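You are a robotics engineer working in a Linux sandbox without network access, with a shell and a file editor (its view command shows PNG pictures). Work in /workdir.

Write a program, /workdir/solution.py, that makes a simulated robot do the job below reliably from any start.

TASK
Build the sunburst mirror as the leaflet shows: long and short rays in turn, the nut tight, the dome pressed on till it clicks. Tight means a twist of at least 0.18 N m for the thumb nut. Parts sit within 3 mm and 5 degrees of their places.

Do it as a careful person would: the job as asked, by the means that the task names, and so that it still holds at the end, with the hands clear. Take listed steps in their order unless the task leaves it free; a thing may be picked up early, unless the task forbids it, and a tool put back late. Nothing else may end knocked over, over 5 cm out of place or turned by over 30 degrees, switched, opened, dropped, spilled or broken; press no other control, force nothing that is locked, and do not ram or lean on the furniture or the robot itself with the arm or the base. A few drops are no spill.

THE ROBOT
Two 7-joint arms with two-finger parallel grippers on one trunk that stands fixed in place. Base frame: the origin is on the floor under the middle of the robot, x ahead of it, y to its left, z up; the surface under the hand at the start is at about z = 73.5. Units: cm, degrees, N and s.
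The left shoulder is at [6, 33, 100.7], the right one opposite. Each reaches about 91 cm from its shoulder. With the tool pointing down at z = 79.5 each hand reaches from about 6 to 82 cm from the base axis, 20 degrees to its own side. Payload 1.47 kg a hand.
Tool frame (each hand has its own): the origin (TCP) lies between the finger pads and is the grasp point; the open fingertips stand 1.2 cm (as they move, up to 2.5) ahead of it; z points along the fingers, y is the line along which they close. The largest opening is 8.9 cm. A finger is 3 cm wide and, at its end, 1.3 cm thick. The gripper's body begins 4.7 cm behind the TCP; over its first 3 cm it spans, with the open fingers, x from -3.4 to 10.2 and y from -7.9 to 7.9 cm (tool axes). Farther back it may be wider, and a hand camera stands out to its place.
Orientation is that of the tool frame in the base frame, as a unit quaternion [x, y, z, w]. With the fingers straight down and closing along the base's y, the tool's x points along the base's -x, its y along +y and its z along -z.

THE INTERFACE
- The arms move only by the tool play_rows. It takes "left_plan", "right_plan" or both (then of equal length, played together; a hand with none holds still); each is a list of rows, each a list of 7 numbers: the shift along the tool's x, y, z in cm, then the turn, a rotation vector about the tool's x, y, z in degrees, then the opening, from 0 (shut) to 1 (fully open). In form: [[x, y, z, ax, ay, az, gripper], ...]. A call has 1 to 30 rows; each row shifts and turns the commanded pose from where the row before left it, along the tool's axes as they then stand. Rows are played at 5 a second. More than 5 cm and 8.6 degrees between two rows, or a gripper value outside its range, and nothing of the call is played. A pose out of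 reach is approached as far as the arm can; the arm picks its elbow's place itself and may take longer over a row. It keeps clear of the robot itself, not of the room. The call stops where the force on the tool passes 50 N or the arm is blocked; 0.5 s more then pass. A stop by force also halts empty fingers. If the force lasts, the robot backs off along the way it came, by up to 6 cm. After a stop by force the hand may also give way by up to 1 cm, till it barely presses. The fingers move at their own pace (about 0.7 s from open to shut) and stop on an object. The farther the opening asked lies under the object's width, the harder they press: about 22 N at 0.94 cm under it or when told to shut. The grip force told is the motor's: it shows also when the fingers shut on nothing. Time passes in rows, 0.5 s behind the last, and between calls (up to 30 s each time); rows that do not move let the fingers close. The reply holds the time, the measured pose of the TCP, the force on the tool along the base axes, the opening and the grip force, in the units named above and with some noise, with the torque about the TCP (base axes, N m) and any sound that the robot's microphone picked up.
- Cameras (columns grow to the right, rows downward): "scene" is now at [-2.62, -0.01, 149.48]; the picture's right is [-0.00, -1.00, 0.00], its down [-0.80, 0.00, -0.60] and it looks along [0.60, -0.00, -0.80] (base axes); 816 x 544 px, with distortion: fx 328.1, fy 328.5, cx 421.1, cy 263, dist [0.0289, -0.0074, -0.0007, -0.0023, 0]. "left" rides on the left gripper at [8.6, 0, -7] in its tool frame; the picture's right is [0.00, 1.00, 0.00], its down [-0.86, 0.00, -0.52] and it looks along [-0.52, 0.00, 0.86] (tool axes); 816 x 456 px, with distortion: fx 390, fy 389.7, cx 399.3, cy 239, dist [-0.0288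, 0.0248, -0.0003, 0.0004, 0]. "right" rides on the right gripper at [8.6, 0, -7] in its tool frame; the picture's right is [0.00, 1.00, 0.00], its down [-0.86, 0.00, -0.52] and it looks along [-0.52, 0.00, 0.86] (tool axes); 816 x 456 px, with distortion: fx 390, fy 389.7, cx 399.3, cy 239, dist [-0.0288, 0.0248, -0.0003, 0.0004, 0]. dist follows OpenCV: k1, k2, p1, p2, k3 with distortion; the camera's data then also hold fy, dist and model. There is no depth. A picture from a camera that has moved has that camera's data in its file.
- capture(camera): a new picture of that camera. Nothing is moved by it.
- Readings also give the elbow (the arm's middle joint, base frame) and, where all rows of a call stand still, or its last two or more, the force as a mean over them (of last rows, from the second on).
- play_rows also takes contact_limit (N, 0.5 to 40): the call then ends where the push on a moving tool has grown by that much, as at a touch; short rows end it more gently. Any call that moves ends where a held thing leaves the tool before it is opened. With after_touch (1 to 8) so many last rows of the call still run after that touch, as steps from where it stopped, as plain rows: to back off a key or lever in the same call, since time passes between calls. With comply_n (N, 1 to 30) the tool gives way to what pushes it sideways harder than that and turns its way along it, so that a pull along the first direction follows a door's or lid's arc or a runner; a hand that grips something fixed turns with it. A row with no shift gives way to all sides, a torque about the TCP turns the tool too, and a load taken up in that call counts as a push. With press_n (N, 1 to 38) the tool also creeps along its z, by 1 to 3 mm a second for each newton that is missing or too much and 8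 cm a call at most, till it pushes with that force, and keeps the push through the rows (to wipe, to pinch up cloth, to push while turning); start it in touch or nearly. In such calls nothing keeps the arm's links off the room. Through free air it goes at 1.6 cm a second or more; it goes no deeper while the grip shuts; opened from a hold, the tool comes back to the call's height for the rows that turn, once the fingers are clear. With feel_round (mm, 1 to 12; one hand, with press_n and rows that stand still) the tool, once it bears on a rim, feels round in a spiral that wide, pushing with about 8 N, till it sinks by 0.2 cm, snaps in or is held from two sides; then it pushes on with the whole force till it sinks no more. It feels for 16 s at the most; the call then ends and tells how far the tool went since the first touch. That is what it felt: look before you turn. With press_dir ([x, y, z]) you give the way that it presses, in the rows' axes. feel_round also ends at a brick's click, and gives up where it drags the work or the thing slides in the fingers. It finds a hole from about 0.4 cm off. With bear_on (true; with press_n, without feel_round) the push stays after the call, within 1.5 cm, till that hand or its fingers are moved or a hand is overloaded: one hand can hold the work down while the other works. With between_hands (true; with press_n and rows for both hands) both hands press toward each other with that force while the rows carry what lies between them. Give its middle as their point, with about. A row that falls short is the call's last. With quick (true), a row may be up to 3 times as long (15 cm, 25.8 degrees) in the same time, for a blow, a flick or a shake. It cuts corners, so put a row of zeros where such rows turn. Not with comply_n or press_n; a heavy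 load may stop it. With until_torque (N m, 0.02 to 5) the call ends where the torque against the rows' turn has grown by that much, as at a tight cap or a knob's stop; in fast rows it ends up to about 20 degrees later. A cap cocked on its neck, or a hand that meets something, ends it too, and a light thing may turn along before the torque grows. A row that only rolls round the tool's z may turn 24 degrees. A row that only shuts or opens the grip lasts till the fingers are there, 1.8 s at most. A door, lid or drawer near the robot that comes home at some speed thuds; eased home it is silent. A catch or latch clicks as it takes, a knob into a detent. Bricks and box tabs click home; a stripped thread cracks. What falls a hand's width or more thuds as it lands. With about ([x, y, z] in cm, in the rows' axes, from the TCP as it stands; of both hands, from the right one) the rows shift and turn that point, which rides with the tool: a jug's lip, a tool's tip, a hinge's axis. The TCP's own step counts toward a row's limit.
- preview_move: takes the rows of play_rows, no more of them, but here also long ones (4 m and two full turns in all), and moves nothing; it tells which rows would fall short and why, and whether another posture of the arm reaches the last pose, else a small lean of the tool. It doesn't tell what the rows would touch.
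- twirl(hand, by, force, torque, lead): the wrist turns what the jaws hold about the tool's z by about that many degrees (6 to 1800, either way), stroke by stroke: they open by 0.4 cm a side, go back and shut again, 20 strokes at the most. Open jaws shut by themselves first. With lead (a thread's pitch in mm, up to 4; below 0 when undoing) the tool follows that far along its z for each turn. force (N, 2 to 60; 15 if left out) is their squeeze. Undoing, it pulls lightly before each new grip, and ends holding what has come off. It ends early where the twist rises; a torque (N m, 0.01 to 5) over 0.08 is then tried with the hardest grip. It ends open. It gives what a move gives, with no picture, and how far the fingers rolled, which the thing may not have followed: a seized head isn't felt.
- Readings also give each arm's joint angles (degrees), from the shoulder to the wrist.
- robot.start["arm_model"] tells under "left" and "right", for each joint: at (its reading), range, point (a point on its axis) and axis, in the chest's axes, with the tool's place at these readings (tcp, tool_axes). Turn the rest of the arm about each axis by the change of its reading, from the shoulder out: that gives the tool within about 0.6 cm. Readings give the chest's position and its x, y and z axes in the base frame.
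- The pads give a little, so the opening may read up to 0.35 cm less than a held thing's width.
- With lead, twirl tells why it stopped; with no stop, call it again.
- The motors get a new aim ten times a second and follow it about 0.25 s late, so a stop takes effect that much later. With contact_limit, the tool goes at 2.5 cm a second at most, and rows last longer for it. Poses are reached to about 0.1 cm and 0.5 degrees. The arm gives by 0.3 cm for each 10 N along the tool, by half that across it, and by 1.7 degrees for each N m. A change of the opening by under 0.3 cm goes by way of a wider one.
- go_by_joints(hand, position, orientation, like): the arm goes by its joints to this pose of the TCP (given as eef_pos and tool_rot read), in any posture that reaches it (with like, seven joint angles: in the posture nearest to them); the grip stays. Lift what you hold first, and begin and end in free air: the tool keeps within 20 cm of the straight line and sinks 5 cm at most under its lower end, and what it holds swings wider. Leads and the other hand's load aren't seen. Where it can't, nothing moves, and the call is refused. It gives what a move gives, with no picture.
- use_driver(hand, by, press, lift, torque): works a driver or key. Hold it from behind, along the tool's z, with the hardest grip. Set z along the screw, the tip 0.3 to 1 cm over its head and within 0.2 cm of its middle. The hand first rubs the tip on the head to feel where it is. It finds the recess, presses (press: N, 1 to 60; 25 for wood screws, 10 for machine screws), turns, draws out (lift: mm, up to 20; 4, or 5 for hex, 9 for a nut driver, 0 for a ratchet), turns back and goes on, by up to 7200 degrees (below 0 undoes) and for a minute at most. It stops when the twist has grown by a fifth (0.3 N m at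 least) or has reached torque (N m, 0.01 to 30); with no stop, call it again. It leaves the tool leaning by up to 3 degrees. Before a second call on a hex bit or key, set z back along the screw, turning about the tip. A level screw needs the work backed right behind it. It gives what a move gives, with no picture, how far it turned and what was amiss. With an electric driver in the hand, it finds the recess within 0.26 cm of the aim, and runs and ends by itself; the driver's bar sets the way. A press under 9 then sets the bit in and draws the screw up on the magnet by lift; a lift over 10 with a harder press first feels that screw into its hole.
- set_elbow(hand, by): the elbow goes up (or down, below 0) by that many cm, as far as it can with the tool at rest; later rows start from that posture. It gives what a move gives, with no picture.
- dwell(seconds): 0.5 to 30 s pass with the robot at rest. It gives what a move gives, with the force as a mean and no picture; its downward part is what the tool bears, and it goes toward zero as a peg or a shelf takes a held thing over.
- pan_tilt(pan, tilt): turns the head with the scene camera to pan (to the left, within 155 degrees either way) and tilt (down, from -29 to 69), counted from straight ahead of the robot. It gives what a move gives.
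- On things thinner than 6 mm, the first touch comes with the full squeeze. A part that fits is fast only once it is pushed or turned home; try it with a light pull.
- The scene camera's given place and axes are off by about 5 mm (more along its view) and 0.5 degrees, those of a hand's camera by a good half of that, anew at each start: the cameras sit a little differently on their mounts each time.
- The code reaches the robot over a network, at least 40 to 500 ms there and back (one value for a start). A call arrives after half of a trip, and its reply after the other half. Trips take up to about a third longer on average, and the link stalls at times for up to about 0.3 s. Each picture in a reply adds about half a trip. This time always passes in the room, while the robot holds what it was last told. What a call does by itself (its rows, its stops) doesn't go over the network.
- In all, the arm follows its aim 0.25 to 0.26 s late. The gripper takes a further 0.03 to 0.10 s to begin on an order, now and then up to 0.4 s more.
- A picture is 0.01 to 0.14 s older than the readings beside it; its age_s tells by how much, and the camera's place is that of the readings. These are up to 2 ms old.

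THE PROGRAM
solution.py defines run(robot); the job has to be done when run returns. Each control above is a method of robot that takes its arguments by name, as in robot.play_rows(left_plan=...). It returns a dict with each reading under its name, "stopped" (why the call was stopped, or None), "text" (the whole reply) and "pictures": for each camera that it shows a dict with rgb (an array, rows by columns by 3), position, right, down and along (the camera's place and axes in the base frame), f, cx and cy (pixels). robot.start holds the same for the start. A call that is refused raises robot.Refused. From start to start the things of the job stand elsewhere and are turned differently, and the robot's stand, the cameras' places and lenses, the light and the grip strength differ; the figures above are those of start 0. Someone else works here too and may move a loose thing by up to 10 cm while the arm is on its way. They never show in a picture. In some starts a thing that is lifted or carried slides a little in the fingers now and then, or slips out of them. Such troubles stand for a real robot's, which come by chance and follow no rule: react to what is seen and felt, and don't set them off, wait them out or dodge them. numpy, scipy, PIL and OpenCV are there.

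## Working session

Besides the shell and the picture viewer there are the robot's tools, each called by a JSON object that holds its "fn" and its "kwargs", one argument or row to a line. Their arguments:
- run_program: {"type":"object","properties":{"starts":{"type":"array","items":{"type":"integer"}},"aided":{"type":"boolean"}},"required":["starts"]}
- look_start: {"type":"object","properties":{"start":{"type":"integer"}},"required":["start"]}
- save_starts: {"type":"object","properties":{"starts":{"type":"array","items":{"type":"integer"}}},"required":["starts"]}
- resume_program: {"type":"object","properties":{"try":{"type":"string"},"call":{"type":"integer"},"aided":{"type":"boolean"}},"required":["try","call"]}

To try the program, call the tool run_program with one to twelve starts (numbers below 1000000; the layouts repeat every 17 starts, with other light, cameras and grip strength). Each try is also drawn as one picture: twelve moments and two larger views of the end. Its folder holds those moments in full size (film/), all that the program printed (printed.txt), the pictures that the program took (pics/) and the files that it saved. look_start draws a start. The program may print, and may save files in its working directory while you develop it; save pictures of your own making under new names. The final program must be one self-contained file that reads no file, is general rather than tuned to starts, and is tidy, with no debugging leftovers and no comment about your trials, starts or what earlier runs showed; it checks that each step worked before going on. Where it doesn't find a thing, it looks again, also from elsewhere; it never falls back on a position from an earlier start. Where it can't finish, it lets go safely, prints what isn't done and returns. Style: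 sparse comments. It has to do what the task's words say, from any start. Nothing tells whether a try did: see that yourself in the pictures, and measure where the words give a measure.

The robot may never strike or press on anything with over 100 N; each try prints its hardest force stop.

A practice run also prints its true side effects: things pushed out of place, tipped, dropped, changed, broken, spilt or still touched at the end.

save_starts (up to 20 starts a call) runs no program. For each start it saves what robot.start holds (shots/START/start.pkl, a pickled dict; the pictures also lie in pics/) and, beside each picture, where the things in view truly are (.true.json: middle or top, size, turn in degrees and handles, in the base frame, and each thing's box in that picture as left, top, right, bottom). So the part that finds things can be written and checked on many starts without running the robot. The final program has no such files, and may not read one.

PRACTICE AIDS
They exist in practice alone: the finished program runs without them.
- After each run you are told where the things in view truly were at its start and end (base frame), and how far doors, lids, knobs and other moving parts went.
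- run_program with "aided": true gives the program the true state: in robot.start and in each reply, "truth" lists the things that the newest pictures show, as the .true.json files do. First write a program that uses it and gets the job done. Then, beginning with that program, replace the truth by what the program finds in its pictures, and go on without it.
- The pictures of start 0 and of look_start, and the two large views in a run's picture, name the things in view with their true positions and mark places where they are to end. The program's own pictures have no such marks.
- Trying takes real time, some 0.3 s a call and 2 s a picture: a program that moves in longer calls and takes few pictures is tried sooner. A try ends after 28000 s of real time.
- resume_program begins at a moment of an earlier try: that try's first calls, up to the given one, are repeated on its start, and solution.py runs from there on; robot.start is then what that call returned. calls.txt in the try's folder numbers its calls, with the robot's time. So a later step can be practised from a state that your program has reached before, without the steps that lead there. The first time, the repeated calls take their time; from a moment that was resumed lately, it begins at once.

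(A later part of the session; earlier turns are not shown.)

{"fn": "run_program", "kwargs": {
  "starts": [0,1,2,3,4,5,6,7,8],
  "aided": true
}}

```text
start 0: the program ran to its end; ended at 55 s after 30 calls; force stops 0; side effects: none; picture: runs/017_start0/film.png
truly, at the start (base frame, cm): slotted mirror hub middle [55.0, 2.2, 74.9], turned -81.0 degrees; long gold ray middle [59.9, 13.8, 74.2], turned 8.0 degrees; short silver ray middle [43.7, -17.4, 74.2], turned -112.0 degrees; long gold ray middle [47.8, 22.3, 74.2], turned 136.0 degrees; short silver ray middle [43.8, -36.8, 74.2], turned 32.0 degrees; long gold ray middle [46.8, 32.3, 74.2], turned -11.0 degrees; short silver ray middle [36.2, -27.4, 74.2], turned 90.0 degrees; long gold ray middle [56.2, 34.9, 74.2], turned -89.0 degrees; short silver ray middle [44.8, 0.7, 74.2], turned 69.0 degrees; long gold ray middle [69.7, 6.4, 74.2], turned 170.0 degrees; short silver ray middle [38.4, 2.8, 74.2], turned -68.0 degrees; long gold ray middle [76.0, 22.9, 74.2], turned -171.0 degrees; short silver ray middle [52.1, -31.9, 74.2], turned -98.0 degrees; round mirror bezel middle [70.4, 40.8, 74.2], turned -119.0 degrees; thumb nut middle [49.3, -8.6, 74.1], turned 120.0 degrees; mirror dome middle [53.0, -20.8, 74.6], turned 110.0 degrees
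truly, at the end (base frame, cm): slotted mirror hub middle [55.0, 2.2, 74.9], turned -81.0 degrees; long gold ray middle [59.9, 13.8, 74.2], turned 8.0 degrees; short silver ray middle [43.7, -17.4, 74.2], turned -112.0 degrees; long gold ray middle [47.8, 22.3, 74.2], turned 136.0 degrees; short silver ray middle [43.8, -36.8, 74.2], turned 32.0 degrees; long gold ray middle [46.8, 32.3, 74.2], turned -11.0 degrees; short silver ray middle [36.2, -27.4, 74.2], turned 90.0 degrees; long gold ray middle [56.2, 34.9, 74.2], turned -89.0 degrees; short silver ray middle [44.8, 0.7, 74.2], turned 69.0 degrees; long gold ray middle [69.7, 6.4, 74.2], turned 170.0 degrees; short silver ray middle [38.4, 2.8, 74.2], turned -68.0 degrees; long gold ray middle [76.0, 22.9, 74.2], turned -171.0 degrees; short silver ray middle [52.1, -31.9, 74.2], turned -98.0 degrees; round mirror bezel middle [70.4, 40.8, 74.2], turned -119.0 degrees; thumb nut middle [49.3, -8.6, 74.1], turned 120.0 degrees; mirror dome middle [53.0, -20.8, 74.6], turned 110.0 degrees
look left [ 0.11 -0.07  0.02] j [-50 -14  30 121 -13  65  75] el [  6.  29. 130.] 18.6 None 
look left [-0.01 -0.04 -0.02] j [-24  29  43  74 -38  90 107] el [ 24.  37. 124.] 21.7 None 
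look left [ 0.05 -0.13  0.16] j [ 16  49  38  38 -44 111 124] el [ 29.  23. 117.] 24.7 None 
look left [-0.04 -0.04 -0.01] j [-25 -12  44 115 -11  80 111] el [  6.  29. 130.] 27.5 None 
elbow left [ 0.   -0.08  0.  ] j [-25 -12  44 114 -11  80 111] el [  6.  29. 130.] 28.8 None REACH
park left [-0.05 -0.05 -0.02] j [-11 -43 -12 140  -8  82 -19] el [-10.  31. 126.] 33.1 None 
unwound left [-0.01 -0.04 -0.06] j [-27 -41  -1 140   0  81 -28] el [ -8.  26. 126.] 34.4 None 
look right [ 0.01 -0.06 -0.04] j [-52 -24  37 127  -6  67  75] el [  3. -25. 129.] 38.7 None 
look right [-0.02  0.07 -0.07] j [-31  27  55  82 -40  91 114] el [ 22. -38. 126.] 41.6 None 
look right [-0.07  0.02 -0.01] j [ 16  46  47  47 -46 111 135] el [ 28. -23. 119.] 44.9 None 
look right [ 0.02 -0.07 -0.05] j [-34 -14  59 112  -6  83 115] el [  5. -27. 130.] 47.5 None 
elbow right [ 0.07 -0.04 -0.03] j [-13  -8  41 112 -12  84 120] el [  7. -30. 130.] 49.2 None REACH
park right [-0.05 -0.01 -0.01] j [  0 -45 -20 140 -14  84 -13] el [-11. -35. 125.] 53.5 None 
unwound right [ 0.04 -0.01 -0.01] j [-27 -41  -1 140  -1  81 -28] el [ -7. -26. 126.] 55.0 None

start 1: the program ran to its end; ended at 52 s after 30 calls; force stops 0; side effects: none; picture: runs/017_start1/film.png
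truly, at the start (base frame, cm): slotted mirror hub middle [55.1, 4.8, 74.9], turned -101.0 degrees; long gold ray middle [66.0, 1.9, 74.2], turned 98.0 degrees; short silver ray middle [58.1, -21.5, 74.2], turned 58.0 degrees; long gold ray middle [49.0, 23.5, 74.2], turned -85.0 degrees; short silver ray middle [48.3, -30.4, 74.2], turned 129.0 degrees; long gold ray middle [56.2, 35.1, 74.2], turned -4.0 degrees; short silver ray middle [62.6, -45.0, 74.2], turned 127.0 degrees; long gold ray middle [81.8, 16.2, 74.2], turned 109.0 degrees; short silver ray middle [72.6, 10.6, 74.2], turned 67.0 degrees; long gold ray middle [62.8, 20.1, 74.2], turned -178.0 degrees; short silver ray middle [56.5, -36.1, 74.2], turned 98.0 degrees; long gold ray middle [70.6, 33.1, 74.2], turned 178.0 degrees; short silver ray middle [67.4, -11.9, 74.2], turned -124.0 degrees; round mirror bezel middle [51.6, 44.5, 74.2], turned -166.0 degrees; thumb nut middle [45.7, -43.3, 74.1], turned -23.0 degrees; mirror dome middle [67.1, -29.1, 74.6], turned 20.0 degrees
truly, at the end (base frame, cm): slotted mirror hub middle [55.1, 4.8, 74.9], turned -101.0 degrees; long gold ray middle [66.0, 1.9, 74.2], turned 98.0 degrees; short silver ray middle [58.1, -21.5, 74.2], turned 58.0 degrees; long gold ray middle [49.0, 23.5, 74.2], turned -85.0 degrees; short silver ray middle [48.3, -30.4, 74.2], turned 129.0 degrees; long gold ray middle [56.2, 35.1, 74.2], turned -4.0 degrees; short silver ray middle [62.6, -45.0, 74.2], turned 127.0 degrees; long gold ray middle [81.8, 16.2, 74.2], turned 109.0 degrees; short silver ray middle [72.6, 10.6, 74.2], turned 67.0 degrees; long gold ray middle [62.8, 20.1, 74.2], turned -178.0 degrees; short silver ray middle [56.5, -36.1, 74.2], turned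 98.0 degrees; long gold ray middle [70.6, 33.1, 74.2], turned 178.0 degrees; short silver ray middle [67.4, -11.9, 74.2], turned -124.0 degrees; round mirror bezel middle [51.6, 44.5, 74.2], turned -166.0 degrees; thumb nut middle [45.7, -43.3, 74.1], turned -23.0 degrees; mirror dome middle [67.1, -29.1, 74.6], turned 20.0 degrees
look left [0.05 0.03 0.07] j [-50 -14  30 121 -13  65  75] el [  6.  29. 130.] 17.9 None 
look left [ 0.03 -0.08  0.  ] j [-24  29  42  74 -39  90 107] el [ 24.  37. 124.] 20.7 None 
look left [ 0.08 -0.09  0.08] j [ 15  48  38  40 -44 110 125] el [ 29.  23. 117.] 23.7 None 
look left [ 0.02 -0.05  0.  ] j [-26 -12  45 115 -11  80 110] el [  6.  29. 130.] 26.3 None 
elbow left [ 0.02 -0.04 -0.04] j [-26 -12  45 115 -11  80 110] el [  6.  29. 130.] 27.4 None REACH
park left [-0.02 -0.01 -0.07] j [-12 -43 -12 140  -8  82 -19] el [-10.  31. 126.] 31.7 None 
unwound left [ 0.03 -0.02  0.01] j [-28 -41   0 140   0  81 -28] el [ -8.  26. 126.] 32.8 None 
look right [-0.03  0.07 -0.08] j [-52 -24  37 127  -5  67  75] el [  3. -25. 129.] 37.0 None 
look right [ 0.09 -0.05 -0.15] j [-30  27  53  81 -40  90 114] el [ 22. -38. 125.] 39.6 None 
look right [0.16 0.04 0.06] j [ 17  47  46  45 -46 112 134] el [ 28. -22. 118.] 42.5 None 
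look right [-0.08 -0.06  0.09] j [-36 -14  60 112  -6  83 114] el [  5. -27. 130.] 44.9 None 
elbow right [-0.03 -0.14  0.11] j [-10  -8  38 112 -12  84 120] el [  6. -30. 130.] 46.4 None REACH
park right [-0.07 -0.06 -0.11] j [  0 -45 -20 140 -14  83 -13] el [-11. -35. 125.] 50.6 None 
unwound right [ 0.    0.02 -0.01] j [-27 -41  -1 140  -1  81 -27] el [ -8. -26. 126.] 51.9 None

start 2: the program ran to its end; ended at 51 s after 30 calls; force stops 0; side effects: none; picture: runs/017_start2/film.png
truly, at the start (base frame, cm): slotted mirror hub middle [50.1, 0.9, 74.9], turned 168.0 degrees; long gold ray middle [34.4, -3.4, 74.2], turned -134.0 degrees; short silver ray middle [66.3, -3.2, 74.2], turned -14.0 degrees; long gold ray middle [37.5, 39.7, 74.2], turned 75.0 degrees; short silver ray middle [62.1, -14.4, 74.2], turned -86.0 degrees; long gold ray middle [41.6, 23.1, 74.2], turned -91.0 degrees; short silver ray middle [32.5, -40.6, 74.2], turned -152.0 degrees; long gold ray middle [70.3, 4.9, 74.2], turned -22.0 degrees; short silver ray middle [54.3, -17.1, 74.2], turned 106.0 degrees; long gold ray middle [66.3, 15.4, 74.2], turned -32.0 degrees; short silver ray middle [46.2, -27.5, 74.2], turned -162.0 degrees; long gold ray middle [37.1, 8.2, 74.2], turned 52.0 degrees; short silver ray middle [61.8, -28.5, 74.2], turned -63.0 degrees; round mirror bezel middle [53.0, 34.2, 74.2], turned -12.0 degrees; thumb nut middle [46.3, -44.5, 74.1], turned -173.0 degrees; mirror dome middle [42.7, -18.5, 74.6], turned 147.0 degrees
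truly, at the end (base frame, cm): slotted mirror hub middle [50.1, 0.9, 74.9], turned 168.0 degrees; long gold ray middle [34.4, -3.4, 74.2], turned -134.0 degrees; short silver ray middle [66.3, -3.2, 74.2], turned -14.0 degrees; long gold ray middle [37.5, 39.7, 74.2], turned 75.0 degrees; short silver ray middle [62.1, -14.4, 74.2], turned -86.0 degrees; long gold ray middle [41.6, 23.1, 74.2], turned -91.0 degrees; short silver ray middle [32.5, -40.6, 74.2], turned -152.0 degrees; long gold ray middle [70.3, 4.9, 74.2], turned -22.0 degrees; short silver ray middle [54.3, -17.1, 74.2], turned 106.0 degrees; long gold ray middle [66.3, 15.4, 74.2], turned -32.0 degrees; short silver ray middle [46.2, -27.5, 74.2], turned -162.0 degrees; long gold ray middle [37.1, 8.2, 74.2], turned 52.0 degrees; short silver ray middle [61.8, -28.5, 74.2], turned -63.0 degrees; round mirror bezel middle [53.0, 34.2, 74.2], turned -12.0 degrees; thumb nut middle [46.3, -44.5, 74.1], turned -173.0 degrees; mirror dome middle [42.7, -18.5, 74.6], turned 147.0 degrees
look left [-0.02  0.04  0.09] j [-50 -14  30 121 -13  65  75] el [  6.  29. 130.] 17.6 None 
look left [0.04 0.02 0.  ] j [-24  29  42  74 -39  90 108] el [ 24.  37. 124.] 20.3 None 
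look left [0.   0.02 0.05] j [ 15  48  38  41 -44 109 125] el [ 29.  23. 117.] 23.0 None 
look left [0.03 0.04 0.06] j [-24 -11  44 114 -11  81 110] el [  6.  29. 130.] 25.6 None 
elbow left [0.05 0.02 0.05] j [-24 -11  44 114 -11  81 110] el [  6.  29. 130.] 26.6 None REACH
park left [-0.07  0.04  0.  ] j [-11 -42 -12 140  -8  82 -19] el [-10.  31. 126.] 30.8 None 
unwound left [-0.04 -0.01 -0.04] j [-27 -41  -1 140   0  81 -28] el [ -8.  26. 126.] 31.9 None 
look right [ 0.04 -0.02  0.05] j [-51 -24  36 127  -6  67  75] el [  3. -25. 129.] 36.0 None 
look right [ 0.05  0.01 -0.07] j [-30  27  54  81 -40  91 114] el [ 22. -37. 126.] 38.5 None 
look right [0.03 0.   0.04] j [ 16  46  48  47 -47 112 135] el [ 28. -23. 119.] 41.5 None 
look right [0.   0.01 0.05] j [-34 -13  59 112  -7  83 115] el [  5. -27. 130.] 43.8 None 
elbow right [-0.01  0.01  0.03] j [ -5  -8  34 112 -13  84 121] el [  7. -30. 130.] 45.1 None REACH
park right [-0.06  0.09  0.08] j [  2 -45 -21 139 -15  84 -11] el [-12. -36. 125.] 49.3 None 
unwound right [ 0.04 -0.03 -0.05] j [-27 -41  -1 140   0  81 -28] el [ -7. -26. 126.] 50.7 None

start 3: the program ran to its end; ended at 56 s after 30 calls; force stops 0; side effects: none; picture: runs/017_start3/film.png
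truly, at the start (base frame, cm): slotted mirror hub middle [66.3, 16.1, 74.9], turned 87.0 degrees; long gold ray middle [51.5, 1.1, 74.2], turned 22.0 degrees; short silver ray middle [69.6, -11.5, 74.2], turned -123.0 degrees; long gold ray middle [79.6, 28.3, 74.2], turned 34.0 degrees; short silver ray middle [49.7, 14.6, 74.2], turned -117.0 degrees; long gold ray middle [47.1, 39.0, 74.2], turned 110.0 degrees; short silver ray middle [48.3, -22.3, 74.2], turned -173.0 degrees; long gold ray middle [66.9, 31.5, 74.2], turned 167.0 degrees; short silver ray middle [49.7, -15.4, 74.2], turned -42.0 degrees; long gold ray middle [80.0, 43.8, 74.2], turned -160.0 degrees; short silver ray middle [68.1, 1.8, 74.2], turned 127.0 degrees; long gold ray middle [50.2, 28.7, 74.2], turned -23.0 degrees; short silver ray middle [60.9, -14.9, 74.2], turned -147.0 degrees; round mirror bezel middle [60.8, 53.1, 74.2], turned 143.0 degrees; thumb nut middle [50.0, -7.7, 74.1], turned 134.0 degrees; mirror dome middle [66.2, -27.7, 74.6], turned -160.0 degrees
truly, at the end (base frame, cm): slotted mirror hub middle [66.3, 16.1, 74.9], turned 87.0 degrees; long gold ray middle [51.5, 1.1, 74.2], turned 22.0 degrees; short silver ray middle [69.6, -11.5, 74.2], turned -123.0 degrees; long gold ray middle [79.6, 28.3, 74.2], turned 34.0 degrees; short silver ray middle [49.7, 14.6, 74.2], turned -117.0 degrees; long gold ray middle [47.1, 39.0, 74.2], turned 110.0 degrees; short silver ray middle [48.3, -22.3, 74.2], turned -173.0 degrees; long gold ray middle [66.9, 31.5, 74.2], turned 167.0 degrees; short silver ray middle [49.7, -15.4, 74.2], turned -42.0 degrees; long gold ray middle [80.0, 43.8, 74.2], turned -160.0 degrees; short silver ray middle [68.1, 1.8, 74.2],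 turned 127.0 degrees; long gold ray middle [50.2, 28.7, 74.2], turned -23.0 degrees; short silver ray middle [60.9, -14.9, 74.2], turned -147.0 degrees; round mirror bezel middle [60.8, 53.1, 74.2], turned 143.0 degrees; thumb nut middle [50.0, -7.7, 74.1], turned 134.0 degrees; mirror dome middle [66.2, -27.7, 74.6], turned -160.0 degrees
look left [0.   0.05 0.03] j [-49 -14  29 121 -13  65  75] el [  6.  29. 130.] 19.5 None 
look left [ 0.02 -0.01 -0.03] j [-24  29  42  74 -38  90 107] el [ 24.  37. 124.] 22.5 None 
look left [0.   0.06 0.14] j [ 15  48  37  40 -43 110 124] el [ 29.  23. 117.] 25.6 None 
look left [-0.04  0.04 -0.07] j [-25 -12  44 115 -11  80 110] el [  6.  29. 130.] 28.4 None 
elbow left [-0.01  0.01 -0.05] j [-25 -12  44 115 -11  80 110] el [  5.  29. 130.] 29.8 None REACH
park left [-0.08 -0.05  0.21] j [-11 -43 -12 140  -9  82 -18] el [-10.  31. 126.] 34.1 None 
unwound left [ 0.03  0.02 -0.06] j [-28 -41   0 140   0  81 -28] el [ -8.  26. 126.] 35.3 None 
look right [-0.01 -0.01  0.02] j [-52 -24  37 127  -5  67  75] el [  4. -24. 129.] 39.7 None 
look right [ 0.05  0.12 -0.11] j [-30  26  53  82 -39  90 114] el [ 22. -37. 125.] 42.5 None 
look right [0.09 0.02 0.09] j [ 17  46  46  46 -46 112 135] el [ 28. -23. 118.] 45.8 None 
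look right [ 0.02  0.02 -0.01] j [-35 -14  60 112  -7  83 115] el [  5. -27. 130.] 48.4 None 
elbow right [ 0.03  0.06 -0.04] j [ -9  -8  38 112 -13  84 121] el [  7. -30. 130.] 50.1 None REACH
park right [-0.01 -0.02 -0.04] j [  2 -45 -21 139 -15  84 -12] el [-11. -36. 125.] 54.5 None 
unwound right [ 0.01 -0.04 -0.01] j [-27 -41  -1 140  -1  81 -28] el [ -8. -26. 126.] 56.0 None

start 4: the program ran to its end; ended at 59 s after 30 calls; force stops 0; side effects: none; picture: runs/017_start4/film.png
truly, at the start (base frame, cm): slotted mirror hub middle [65.8, 11.2, 74.9], turned -87.0 degrees; long gold ray middle [76.8, 29.2, 74.2], turned -74.0 degrees; short silver ray middle [78.4, 15.9, 74.2], turned -99.0 degrees; long gold ray middle [68.8, 26.4, 74.2], turned 103.0 degrees; short silver ray middle [54.1, -2.0, 74.2], turned 95.0 degrees; long gold ray middle [64.9, 36.8, 74.2], turned 159.0 degrees; short silver ray middle [72.9, 0.2, 74.2], turned -158.0 degrees; long gold ray middle [53.9, 22.1, 74.2], turned 80.0 degrees; short silver ray middle [73.6, -14.5, 74.2], turned -85.0 degrees; long gold ray middle [62.7, 55.7, 74.2], turned 30.0 degrees; short silver ray middle [59.6, -4.5, 74.2], turned 58.0 degrees; long gold ray middle [50.4, 41.6, 74.2], turned 122.0 degrees; short silver ray middle [61.3, -20.0, 74.2], turned 16.0 degrees; round mirror bezel middle [77.2, 49.9, 74.2], turned -69.0 degrees; thumb nut middle [51.4, -16.1, 74.1], turned 22.0 degrees; mirror dome middle [69.9, -23.8, 74.6], turned -173.0 degrees
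truly, at the end (base frame, cm): slotted mirror hub middle [65.8, 11.2, 74.9], turned -87.0 degrees; long gold ray middle [76.8, 29.2, 74.2], turned -74.0 degrees; short silver ray middle [78.4, 15.9, 74.2], turned -99.0 degrees; long gold ray middle [68.8, 26.4, 74.2], turned 103.0 degrees; short silver ray middle [54.1, -2.0, 74.2], turned 95.0 degrees; long gold ray middle [64.9, 36.8, 74.2], turned 159.0 degrees; short silver ray middle [72.9, 0.2, 74.2], turned -158.0 degrees; long gold ray middle [53.9, 22.1, 74.2], turned 80.0 degrees; short silver ray middle [73.6, -14.5, 74.2], turned -85.0 degrees; long gold ray middle [62.7, 55.7, 74.2], turned 30.0 degrees; short silver ray middle [59.6, -4.5, 74.2], turned 58.0 degrees; long gold ray middle [50.4, 41.6, 74.2], turned 122.0 degrees; short silver ray middle [61.3, -20.0, 74.2], turned 16.0 degrees; round mirror bezel middle [77.2, 49.9, 74.2], turned -69.0 degrees; thumb nut middle [51.4, -16.1, 74.1], turned 22.0 degrees; mirror dome middle [69.9, -23.8, 74.6], turned -173.0 degrees
look left [-0.02  0.    0.  ] j [-49 -14  29 121 -13  65  75] el [  6.  29. 130.] 19.7 None 
look left [-0.01 -0.07 -0.13] j [-24  29  42  74 -38  90 107] el [ 24.  37. 124.] 23.0 None 
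look left [0.08 0.03 0.06] j [ 15  48  38  40 -44 110 125] el [ 29.  24. 117.] 26.4 None 
look left [-0.16  0.07 -0.07] j [-25 -12  44 115 -11  80 110] el [  5.  29. 130.] 29.5 None 
elbow left [-0.13  0.03 -0.05] j [-25 -12  44 115 -11  80 110] el [  5.  29. 130.] 31.2 None REACH
park left [ 0.02 -0.06  0.08] j [-11 -42 -12 140  -8  82 -19] el [-10.  31. 126.] 35.7 None 
unwound left [0.01 0.01 0.  ] j [-28 -41  -1 140   0  81 -28] el [ -8.  26. 126.] 37.0 None 
look right [-0.03  0.01  0.03] j [-52 -24  37 127  -6  67  75] el [  3. -25. 129.] 41.5 None 
look right [0.01 0.08 0.12] j [-31  27  54  82 -40  91 114] el [ 22. -38. 125.] 44.8 None 
look right [ 0.08 -0.09  0.1 ] j [ 16  47  48  46 -47 112 135] el [ 28. -23. 118.] 48.3 None 
look right [-0.12 -0.02  0.17] j [-34 -14  60 112  -6  83 115] el [  5. -27. 130.] 51.2 None 
elbow right [-0.07  0.06  0.18] j [-12  -8  41 112 -12  84 120] el [  7. -30. 131.] 53.2 None REACH
park right [0.03 0.05 0.06] j [  1 -45 -20 139 -14  84 -12] el [-11. -35. 125.] 57.7 None 
unwound right [-0.04 -0.01 -0.05] j [-27 -41  -1 140   0  81 -28] el [ -8. -26. 126.] 59.3 None

start 5: the program ran to its end; ended at 50 s after 30 calls; force stops 0; side effects: none; picture: runs/017_start5/film.png
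truly, at the start (base frame, cm): slotted mirror hub middle [55.7, 5.2, 74.9], turned 84.0 degrees; long gold ray middle [38.4, -20.4, 74.2], turned -86.0 degrees; short silver ray middle [45.8, -4.6, 74.2], turned 88.0 degrees; long gold ray middle [32.1, 7.7, 74.2], turned 150.0 degrees; short silver ray middle [40.2, -35.3, 74.2], turned 24.0 degrees; long gold ray middle [38.7, 26.7, 74.2], turned 1.0 degrees; short silver ray middle [30.6, -25.8, 74.2], turned 88.0 degrees; long gold ray middle [49.2, 14.4, 74.2], turned -3.0 degrees; short silver ray middle [36.7, -6.8, 74.2], turned 90.0 degrees; long gold ray middle [52.7, 30.2, 74.2], turned -4.0 degrees; short silver ray middle [53.6, -16.9, 74.2], turned -49.0 degrees; long gold ray middle [51.2, 22.0, 74.2], turned 178.0 degrees; short silver ray middle [66.8, -47.7, 74.2], turned 166.0 degrees; round mirror bezel middle [34.1, 37.9, 74.2], turned 124.0 degrees; thumb nut middle [35.3, -47.9, 74.1], turned -118.0 degrees; mirror dome middle [50.9, -27.7, 74.6], turned -136.0 degrees
truly, at the end (base frame, cm): slotted mirror hub middle [55.7, 5.2, 74.9], turned 84.0 degrees; long gold ray middle [38.4, -20.4, 74.2], turned -86.0 degrees; short silver ray middle [45.8, -4.6, 74.2], turned 88.0 degrees; long gold ray middle [32.1, 7.7, 74.2], turned 150.0 degrees; short silver ray middle [40.2, -35.3, 74.2], turned 24.0 degrees; long gold ray middle [38.7, 26.7, 74.2], turned 1.0 degrees; short silver ray middle [30.6, -25.8, 74.2], turned 88.0 degrees; long gold ray middle [49.2, 14.4, 74.2], turned -3.0 degrees; short silver ray middle [36.7, -6.8, 74.2], turned 90.0 degrees; long gold ray middle [52.7, 30.2, 74.2], turned -4.0 degrees; short silver ray middle [53.6, -16.9, 74.2], turned -49.0 degrees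; long gold ray middle [51.2, 22.0, 74.2], turned 178.0 degrees; short silver ray middle [66.8, -47.7, 74.2], turned 166.0 degrees; round mirror bezel middle [34.1, 37.9, 74.2], turned 124.0 degrees; thumb nut middle [35.3, -47.9, 74.1], turned -118.0 degrees; mirror dome middle [50.9, -27.7, 74.6], turned -136.0 degrees
look left [0.05 0.04 0.04] j [-48 -14  29 121 -13  65  75] el [  6.  29. 130.] 17.3 None 
look left [ 0.05 -0.09  0.06] j [-23  29  42  74 -38  90 107] el [ 24.  37. 124.] 20.1 None 
look left [-0.08 -0.17  0.08] j [ 16  48  37  39 -43 110 124] el [ 29.  23. 117.] 22.7 None 
look left [-0.11 -0.02 -0.1 ] j [-25 -12  44 115 -11  80 110] el [  5.  29. 130.] 25.2 None 
elbow left [-0.12 -0.04 -0.07] j [-25 -12  44 115 -11  80 110] el [  5.  29. 130.] 26.1 None REACH
park left [-0.08 -0.04  0.02] j [-11 -43 -12 140  -9  82 -19] el [-10.  31. 126.] 30.3 None 
unwound left [0.06 0.02 0.02] j [-27 -41  -1 140  -1  81 -28] el [ -8.  26. 126.] 31.4 None 
look right [-0.1  -0.07  0.  ] j [-52 -24  37 127  -5  67  75] el [  4. -25. 129.] 35.6 None 
look right [0.13 0.01 0.14] j [-30  27  53  80 -39  91 114] el [ 22. -37. 125.] 38.0 None 
look right [0.18 0.03 0.  ] j [ 16  46  46  46 -46 111 135] el [ 28. -23. 118.] 40.9 None 
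look right [-0.07 -0.05  0.17] j [-34 -13  59 112  -7  83 115] el [  5. -27. 130.] 43.1 None 
elbow right [-0.09 -0.04  0.17] j [ -9  -8  38 112 -13  84 120] el [  6. -30. 130.] 44.5 None REACH
park right [-0.12 -0.06  0.  ] j [  0 -45 -20 140 -14  84 -13] el [-11. -35. 125.] 48.6 None 
unwound right [-0.02  0.   -0.03] j [-28 -41  -1 140   0  81 -28] el [ -8. -26. 126.] 50.0 None

start 6: the program ran to its end; ended at 50 s after 30 calls; force stops 0; side effects: none; picture: runs/017_start6/film.png
truly, at the start (base frame, cm): slotted mirror hub middle [61.9, -1.7, 74.9], turned -83.0 degrees; long gold ray middle [48.2, 11.4, 74.2], turned 65.0 degrees; short silver ray middle [49.4, -11.3, 74.2], turned -90.0 degrees; long gold ray middle [53.9, 22.9, 74.2], turned -3.0 degrees; short silver ray middle [58.9, -17.2, 74.2], turned 53.0 degrees; long gold ray middle [50.5, 27.2, 74.2], turned 0.0 degrees; short silver ray middle [57.2, -35.5, 74.2], turned -128.0 degrees; long gold ray middle [73.6, 13.1, 74.2], turned 170.0 degrees; short silver ray middle [68.3, -19.0, 74.2], turned 11.0 degrees; long gold ray middle [66.1, 7.6, 74.2], turned 5.0 degrees; short silver ray middle [56.1, -25.7, 74.2], turned 5.0 degrees; long gold ray middle [67.5, 33.6, 74.2], turned 15.0 degrees; short silver ray middle [69.3, -44.7, 74.2], turned 110.0 degrees; round mirror bezel middle [52.8, 37.6, 74.2], turned 120.0 degrees; thumb nut middle [61.1, -53.1, 74.1], turned -75.0 degrees; mirror dome middle [46.7, -27.1, 74.6], turned -115.0 degrees
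truly, at the end (base frame, cm): slotted mirror hub middle [61.9, -1.7, 74.9], turned -83.0 degrees; long gold ray middle [48.2, 11.4, 74.2], turned 65.0 degrees; short silver ray middle [49.4, -11.3, 74.2], turned -90.0 degrees; long gold ray middle [53.9, 22.9, 74.2], turned -3.0 degrees; short silver ray middle [58.9, -17.2, 74.2], turned 53.0 degrees; long gold ray middle [50.5, 27.2, 74.2], turned 0.0 degrees; short silver ray middle [57.2, -35.5, 74.2], turned -128.0 degrees; long gold ray middle [73.6, 13.1, 74.2], turned 170.0 degrees; short silver ray middle [68.3, -19.0, 74.2], turned 11.0 degrees; long gold ray middle [66.1, 7.6, 74.2], turned 5.0 degrees; short silver ray middle [56.1, -25.7, 74.2], turned 5.0 degrees; long gold ray middle [67.5, 33.6, 74.2], turned 15.0 degrees; short silver ray middle [69.3, -44.7, 74.2], turned 110.0 degrees; round mirror bezel middle [52.8, 37.6, 74.2], turned 120.0 degrees; thumb nut middle [61.1, -53.1, 74.1], turned -75.0 degrees; mirror dome middle [46.7, -27.1, 74.6], turned -115.0 degrees
look left [ 0.06  0.03 -0.05] j [-49 -14  29 121 -13  65  75] el [  6.  29. 130.] 17.5 None 
look left [ 0.01 -0.06 -0.01] j [-24  29  42  74 -39  90 107] el [ 24.  37. 124.] 20.1 None 
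look left [-0.08  0.   -0.06] j [ 15  47  38  41 -43 109 125] el [ 29.  24. 118.] 22.8 None 
look left [ 0.13  0.13 -0.07] j [-25 -12  44 115 -11  80 110] el [  5.  29. 130.] 25.2 None 
elbow left [ 0.17  0.09 -0.06] j [-25 -11  44 114 -12  80 110] el [  6.  29. 130.] 26.1 None REACH
park left [ 0.05 -0.11  0.04] j [-11 -42 -12 140  -8  82 -19] el [-10.  31. 126.] 30.3 None 
unwound left [ 0.    0.01 -0.05] j [-28 -41  -1 140   0  81 -28] el [ -8.  26. 126.] 31.3 None 
look right [ 0.05  0.   -0.09] j [-52 -24  37 127  -6  67  76] el [  3. -25. 129.] 35.5 None 
look right [-0.2   0.03  0.08] j [-31  26  54  82 -40  90 114] el [ 22. -38. 126.] 37.9 None 
look right [-0.02 -0.01  0.03] j [ 16  46  46  47 -46 111 135] el [ 28. -23. 119.] 40.9 None 
look right [-0.05 -0.05  0.13] j [-34 -14  59 112  -6  83 115] el [  5. -27. 130.] 43.2 None 
elbow right [-0.02 -0.02  0.13] j [ -6  -8  35 112 -13  84 121] el [  7. -30. 130.] 44.5 None REACH
park right [-0.04  0.13  0.03] j [  3 -46 -22 140 -15  84 -11] el [-11. -36. 125.] 48.6 None 
unwound right [ 0.06  0.03 -0.01] j [-27 -41  -1 140  -1  81 -28] el [ -8. -26. 126.] 50.0 None

start 7: the program ran to its end; ended at 50 s after 30 calls; force stops 0; side effects: none; picture: runs/017_start7/film.png
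truly, at the start (base frame, cm): slotted mirror hub middle [44.4, 19.3, 74.9], turned 94.0 degrees; long gold ray middle [52.8, 60.9, 74.2], turned -169.0 degrees; short silver ray middle [56.4, 20.6, 74.2], turned -53.0 degrees; long gold ray middle [35.3, 34.1, 74.2], turned 18.0 degrees; short silver ray middle [37.5, -22.0, 74.2], turned -118.0 degrees; long gold ray middle [32.1, 23.7, 74.2], turned 74.0 degrees; short silver ray middle [30.1, -17.5, 74.2], turned 74.0 degrees; long gold ray middle [55.6, 32.3, 74.2], turned -125.0 degrees; short silver ray middle [42.3, 0.3, 74.2], turned -171.0 degrees; long gold ray middle [53.2, 44.7, 74.2], turned 7.0 degrees; short silver ray middle [37.9, 6.5, 74.2], turned -2.0 degrees; long gold ray middle [51.3, 50.9, 74.2], turned 173.0 degrees; short silver ray middle [55.4, -10.3, 74.2], turned 112.0 degrees; round mirror bezel middle [35.5, 53.6, 74.2], turned 103.0 degrees; thumb nut middle [50.6, -25.9, 74.1], turned -155.0 degrees; mirror dome middle [55.1, 5.5, 74.6], turned 111.0 degrees
truly, at the end (base frame, cm): slotted mirror hub middle [44.4, 19.3, 74.9], turned 94.0 degrees; long gold ray middle [52.8, 60.9, 74.2], turned -169.0 degrees; short silver ray middle [56.4, 20.6, 74.2], turned -53.0 degrees; long gold ray middle [35.3, 34.1, 74.2], turned 18.0 degrees; short silver ray middle [37.5, -22.0, 74.2], turned -118.0 degrees; long gold ray middle [32.1, 23.7, 74.2], turned 74.0 degrees; short silver ray middle [30.1, -17.5, 74.2], turned 74.0 degrees; long gold ray middle [55.6, 32.3, 74.2], turned -125.0 degrees; short silver ray middle [42.3, 0.3, 74.2], turned -171.0 degrees; long gold ray middle [53.2, 44.7, 74.2], turned 7.0 degrees; short silver ray middle [37.9, 6.5, 74.2], turned -2.0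 degrees; long gold ray middle [51.3, 50.9, 74.2], turned 173.0 degrees; short silver ray middle [55.4, -10.3, 74.2], turned 112.0 degrees; round mirror bezel middle [35.5, 53.6, 74.2], turned 103.0 degrees; thumb nut middle [50.6, -25.9, 74.1], turned -155.0 degrees; mirror dome middle [55.1, 5.5, 74.6], turned 111.0 degrees
look left [-0.01 -0.08 -0.02] j [-49 -14  29 121 -13  65  75] el [  6.  29. 130.] 17.5 None 
look left [ 0.03 -0.11  0.04] j [-24  29  42  74 -38  90 107] el [ 24.  37. 124.] 20.2 None 
look left [ 0.06  0.1  -0.01] j [ 15  48  38  40 -44 110 125] el [ 29.  24. 117.] 22.8 None 
look left [ 0.08 -0.06 -0.06] j [-26 -12  45 115 -11  80 110] el [  5.  29. 130.] 25.3 None 
elbow left [ 0.09 -0.06 -0.05] j [-26 -12  45 114 -11  80 110] el [  6.  29. 130.] 26.2 None REACH
park left [0.06 0.1  0.16] j [-12 -42 -12 139  -8  82 -20] el [-10.  31. 126.] 30.3 None 
unwound left [-0.01 -0.03 -0.03] j [-27 -41  -1 140  -1  81 -28] el [ -8.  26. 126.] 31.4 None 
look right [-0.05 -0.04  0.08] j [-51 -24  36 127  -6  67  75] el [  4. -25. 129.] 35.5 None 
look right [-0.01  0.02 -0.02] j [-31  27  54  82 -40  91 114] el [ 22. -37. 126.] 38.1 None 
look right [ 0.    0.02 -0.09] j [ 16  46  48  47 -47 112 135] el [ 28. -23. 118.] 41.0 None 
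look right [-0.05 -0.03  0.12] j [-33 -13  58 112  -7  83 115] el [  5. -27. 130.] 43.2 None 
elbow right [-0.04  0.04  0.18] j [-12  -8  41 112 -12  84 120] el [  6. -30. 130.] 44.5 None REACH
park right [-0.15 -0.04  0.07] j [  0 -45 -20 139 -14  84 -13] el [-11. -35. 125.] 48.7 None 
unwound right [ 0.   -0.02 -0.04] j [-27 -41  -1 140  -1  81 -28] el [ -8. -26. 126.] 50.0 None

start 8: the program ran to its end; ended at 54 s after 30 calls; force stops 0; side effects: none; picture: runs/017_start8/film.png
truly, at the start (base frame, cm): slotted mirror hub middle [44.0, 3.0, 74.9], turned -90.0 degrees; long gold ray middle [42.3, 17.0, 74.2], turned -67.0 degrees; short silver ray middle [39.2, -8.9, 74.2], turned -3.0 degrees; long gold ray middle [37.7, 43.8, 74.2], turned -63.0 degrees; short silver ray middle [34.5, -41.2, 74.2], turned 45.0 degrees; long gold ray middle [34.8, 26.8, 74.2], turned 170.0 degrees; short silver ray middle [44.9, -34.5, 74.2], turned -10.0 degrees; long gold ray middle [57.0, 19.6, 74.2], turned -176.0 degrees; short silver ray middle [55.5, -37.6, 74.2], turned -15.0 degrees; long gold ray middle [31.9, 9.8, 74.2], turned 140.0 degrees; short silver ray middle [48.2, -13.8, 74.2], turned 9.0 degrees; long gold ray middle [57.1, -5.6, 74.2], turned 89.0 degrees; short silver ray middle [38.1, -25.5, 74.2], turned 12.0 degrees; round mirror bezel middle [60.1, 31.0, 74.2], turned 14.0 degrees; thumb nut middle [33.4, -15.2, 74.1], turned 115.0 degrees; mirror dome middle [47.7, -23.7, 74.6], turned -14.0 degrees
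truly, at the end (base frame, cm): slotted mirror hub middle [44.0, 3.0, 74.9], turned -90.0 degrees; long gold ray middle [42.3, 17.0, 74.2], turned -67.0 degrees; short silver ray middle [39.2, -8.9, 74.2], turned -3.0 degrees; long gold ray middle [37.7, 43.8, 74.2], turned -63.0 degrees; short silver ray middle [34.5, -41.2, 74.2], turned 45.0 degrees; long gold ray middle [34.8, 26.8, 74.2], turned 170.0 degrees; short silver ray middle [44.9, -34.5, 74.2], turned -10.0 degrees; long gold ray middle [57.0, 19.6, 74.2], turned -176.0 degrees; short silver ray middle [55.5, -37.6, 74.2], turned -15.0 degrees; long gold ray middle [31.9, 9.8, 74.2], turned 140.0 degrees; short silver ray middle [48.2, -13.8, 74.2], turned 9.0 degrees; long gold ray middle [57.1, -5.6, 74.2], turned 89.0 degrees; short silver ray middle [38.1, -25.5, 74.2], turned 12.0 degrees; round mirror bezel middle [60.1, 31.0, 74.2], turned 14.0 degrees; thumb nut middle [33.4, -15.2, 74.1], turned 115.0 degrees; mirror dome middle [47.7, -23.7, 74.6], turned -14.0 degrees
look left [-0.03  0.09 -0.08] j [-50 -15  30 122 -12  64  74] el [  6.  29. 130.] 18.4 None 
look left [ 0.01 -0.15  0.04] j [-24  29  43  74 -39  90 108] el [ 24.  37. 125.] 21.3 None 
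look left [0.   0.08 0.03] j [ 14  48  39  41 -44 110 125] el [ 29.  24. 117.] 24.3 None 
look left [-0.02  0.1   0.05] j [-26 -12  44 115 -11  80 110] el [  5.  29. 130.] 27.1 None 
elbow left [0.   0.07 0.06] j [-25 -12  44 115 -11  80 110] el [  5.  29. 130.] 28.3 None REACH
park left [0.01 0.01 0.01] j [-11 -42 -12 140  -8  82 -19] el [-10.  31. 126.] 32.6 None 
unwound left [ 0.01  0.01 -0.03] j [-27 -41  -1 140   0  81 -28] el [ -8.  26. 126.] 33.8 None 
look right [ 0.01  0.   -0.03] j [-51 -24  36 127  -6  67  76] el [  3. -25. 129.] 38.1 None 
look right [ 0.   -0.08 -0.09] j [-31  26  54  82 -40  90 114] el [ 22. -37. 126.] 40.8 None 
look right [-0.06 -0.02 -0.15] j [ 15  46  48  48 -46 111 136] el [ 27. -23. 119.] 44.0 None 
look right [-0.12  0.11  0.01] j [-33 -13  59 112  -7  83 115] el [  5. -27. 130.] 46.6 None 
elbow right [-0.1   0.1  -0.07] j [ -6  -8  35 112 -13  84 121] el [  7. -30. 130.] 48.2 None REACH
park right [-0.03  0.01  0.13] j [  3 -46 -22 139 -16  84 -11] el [-11. -36. 124.] 52.5 None 
unwound right [-0.01  0.02 -0.03] j [-27 -41  -1 140  -1  81 -28] el [ -8. -26. 126.] 54.0 None
```

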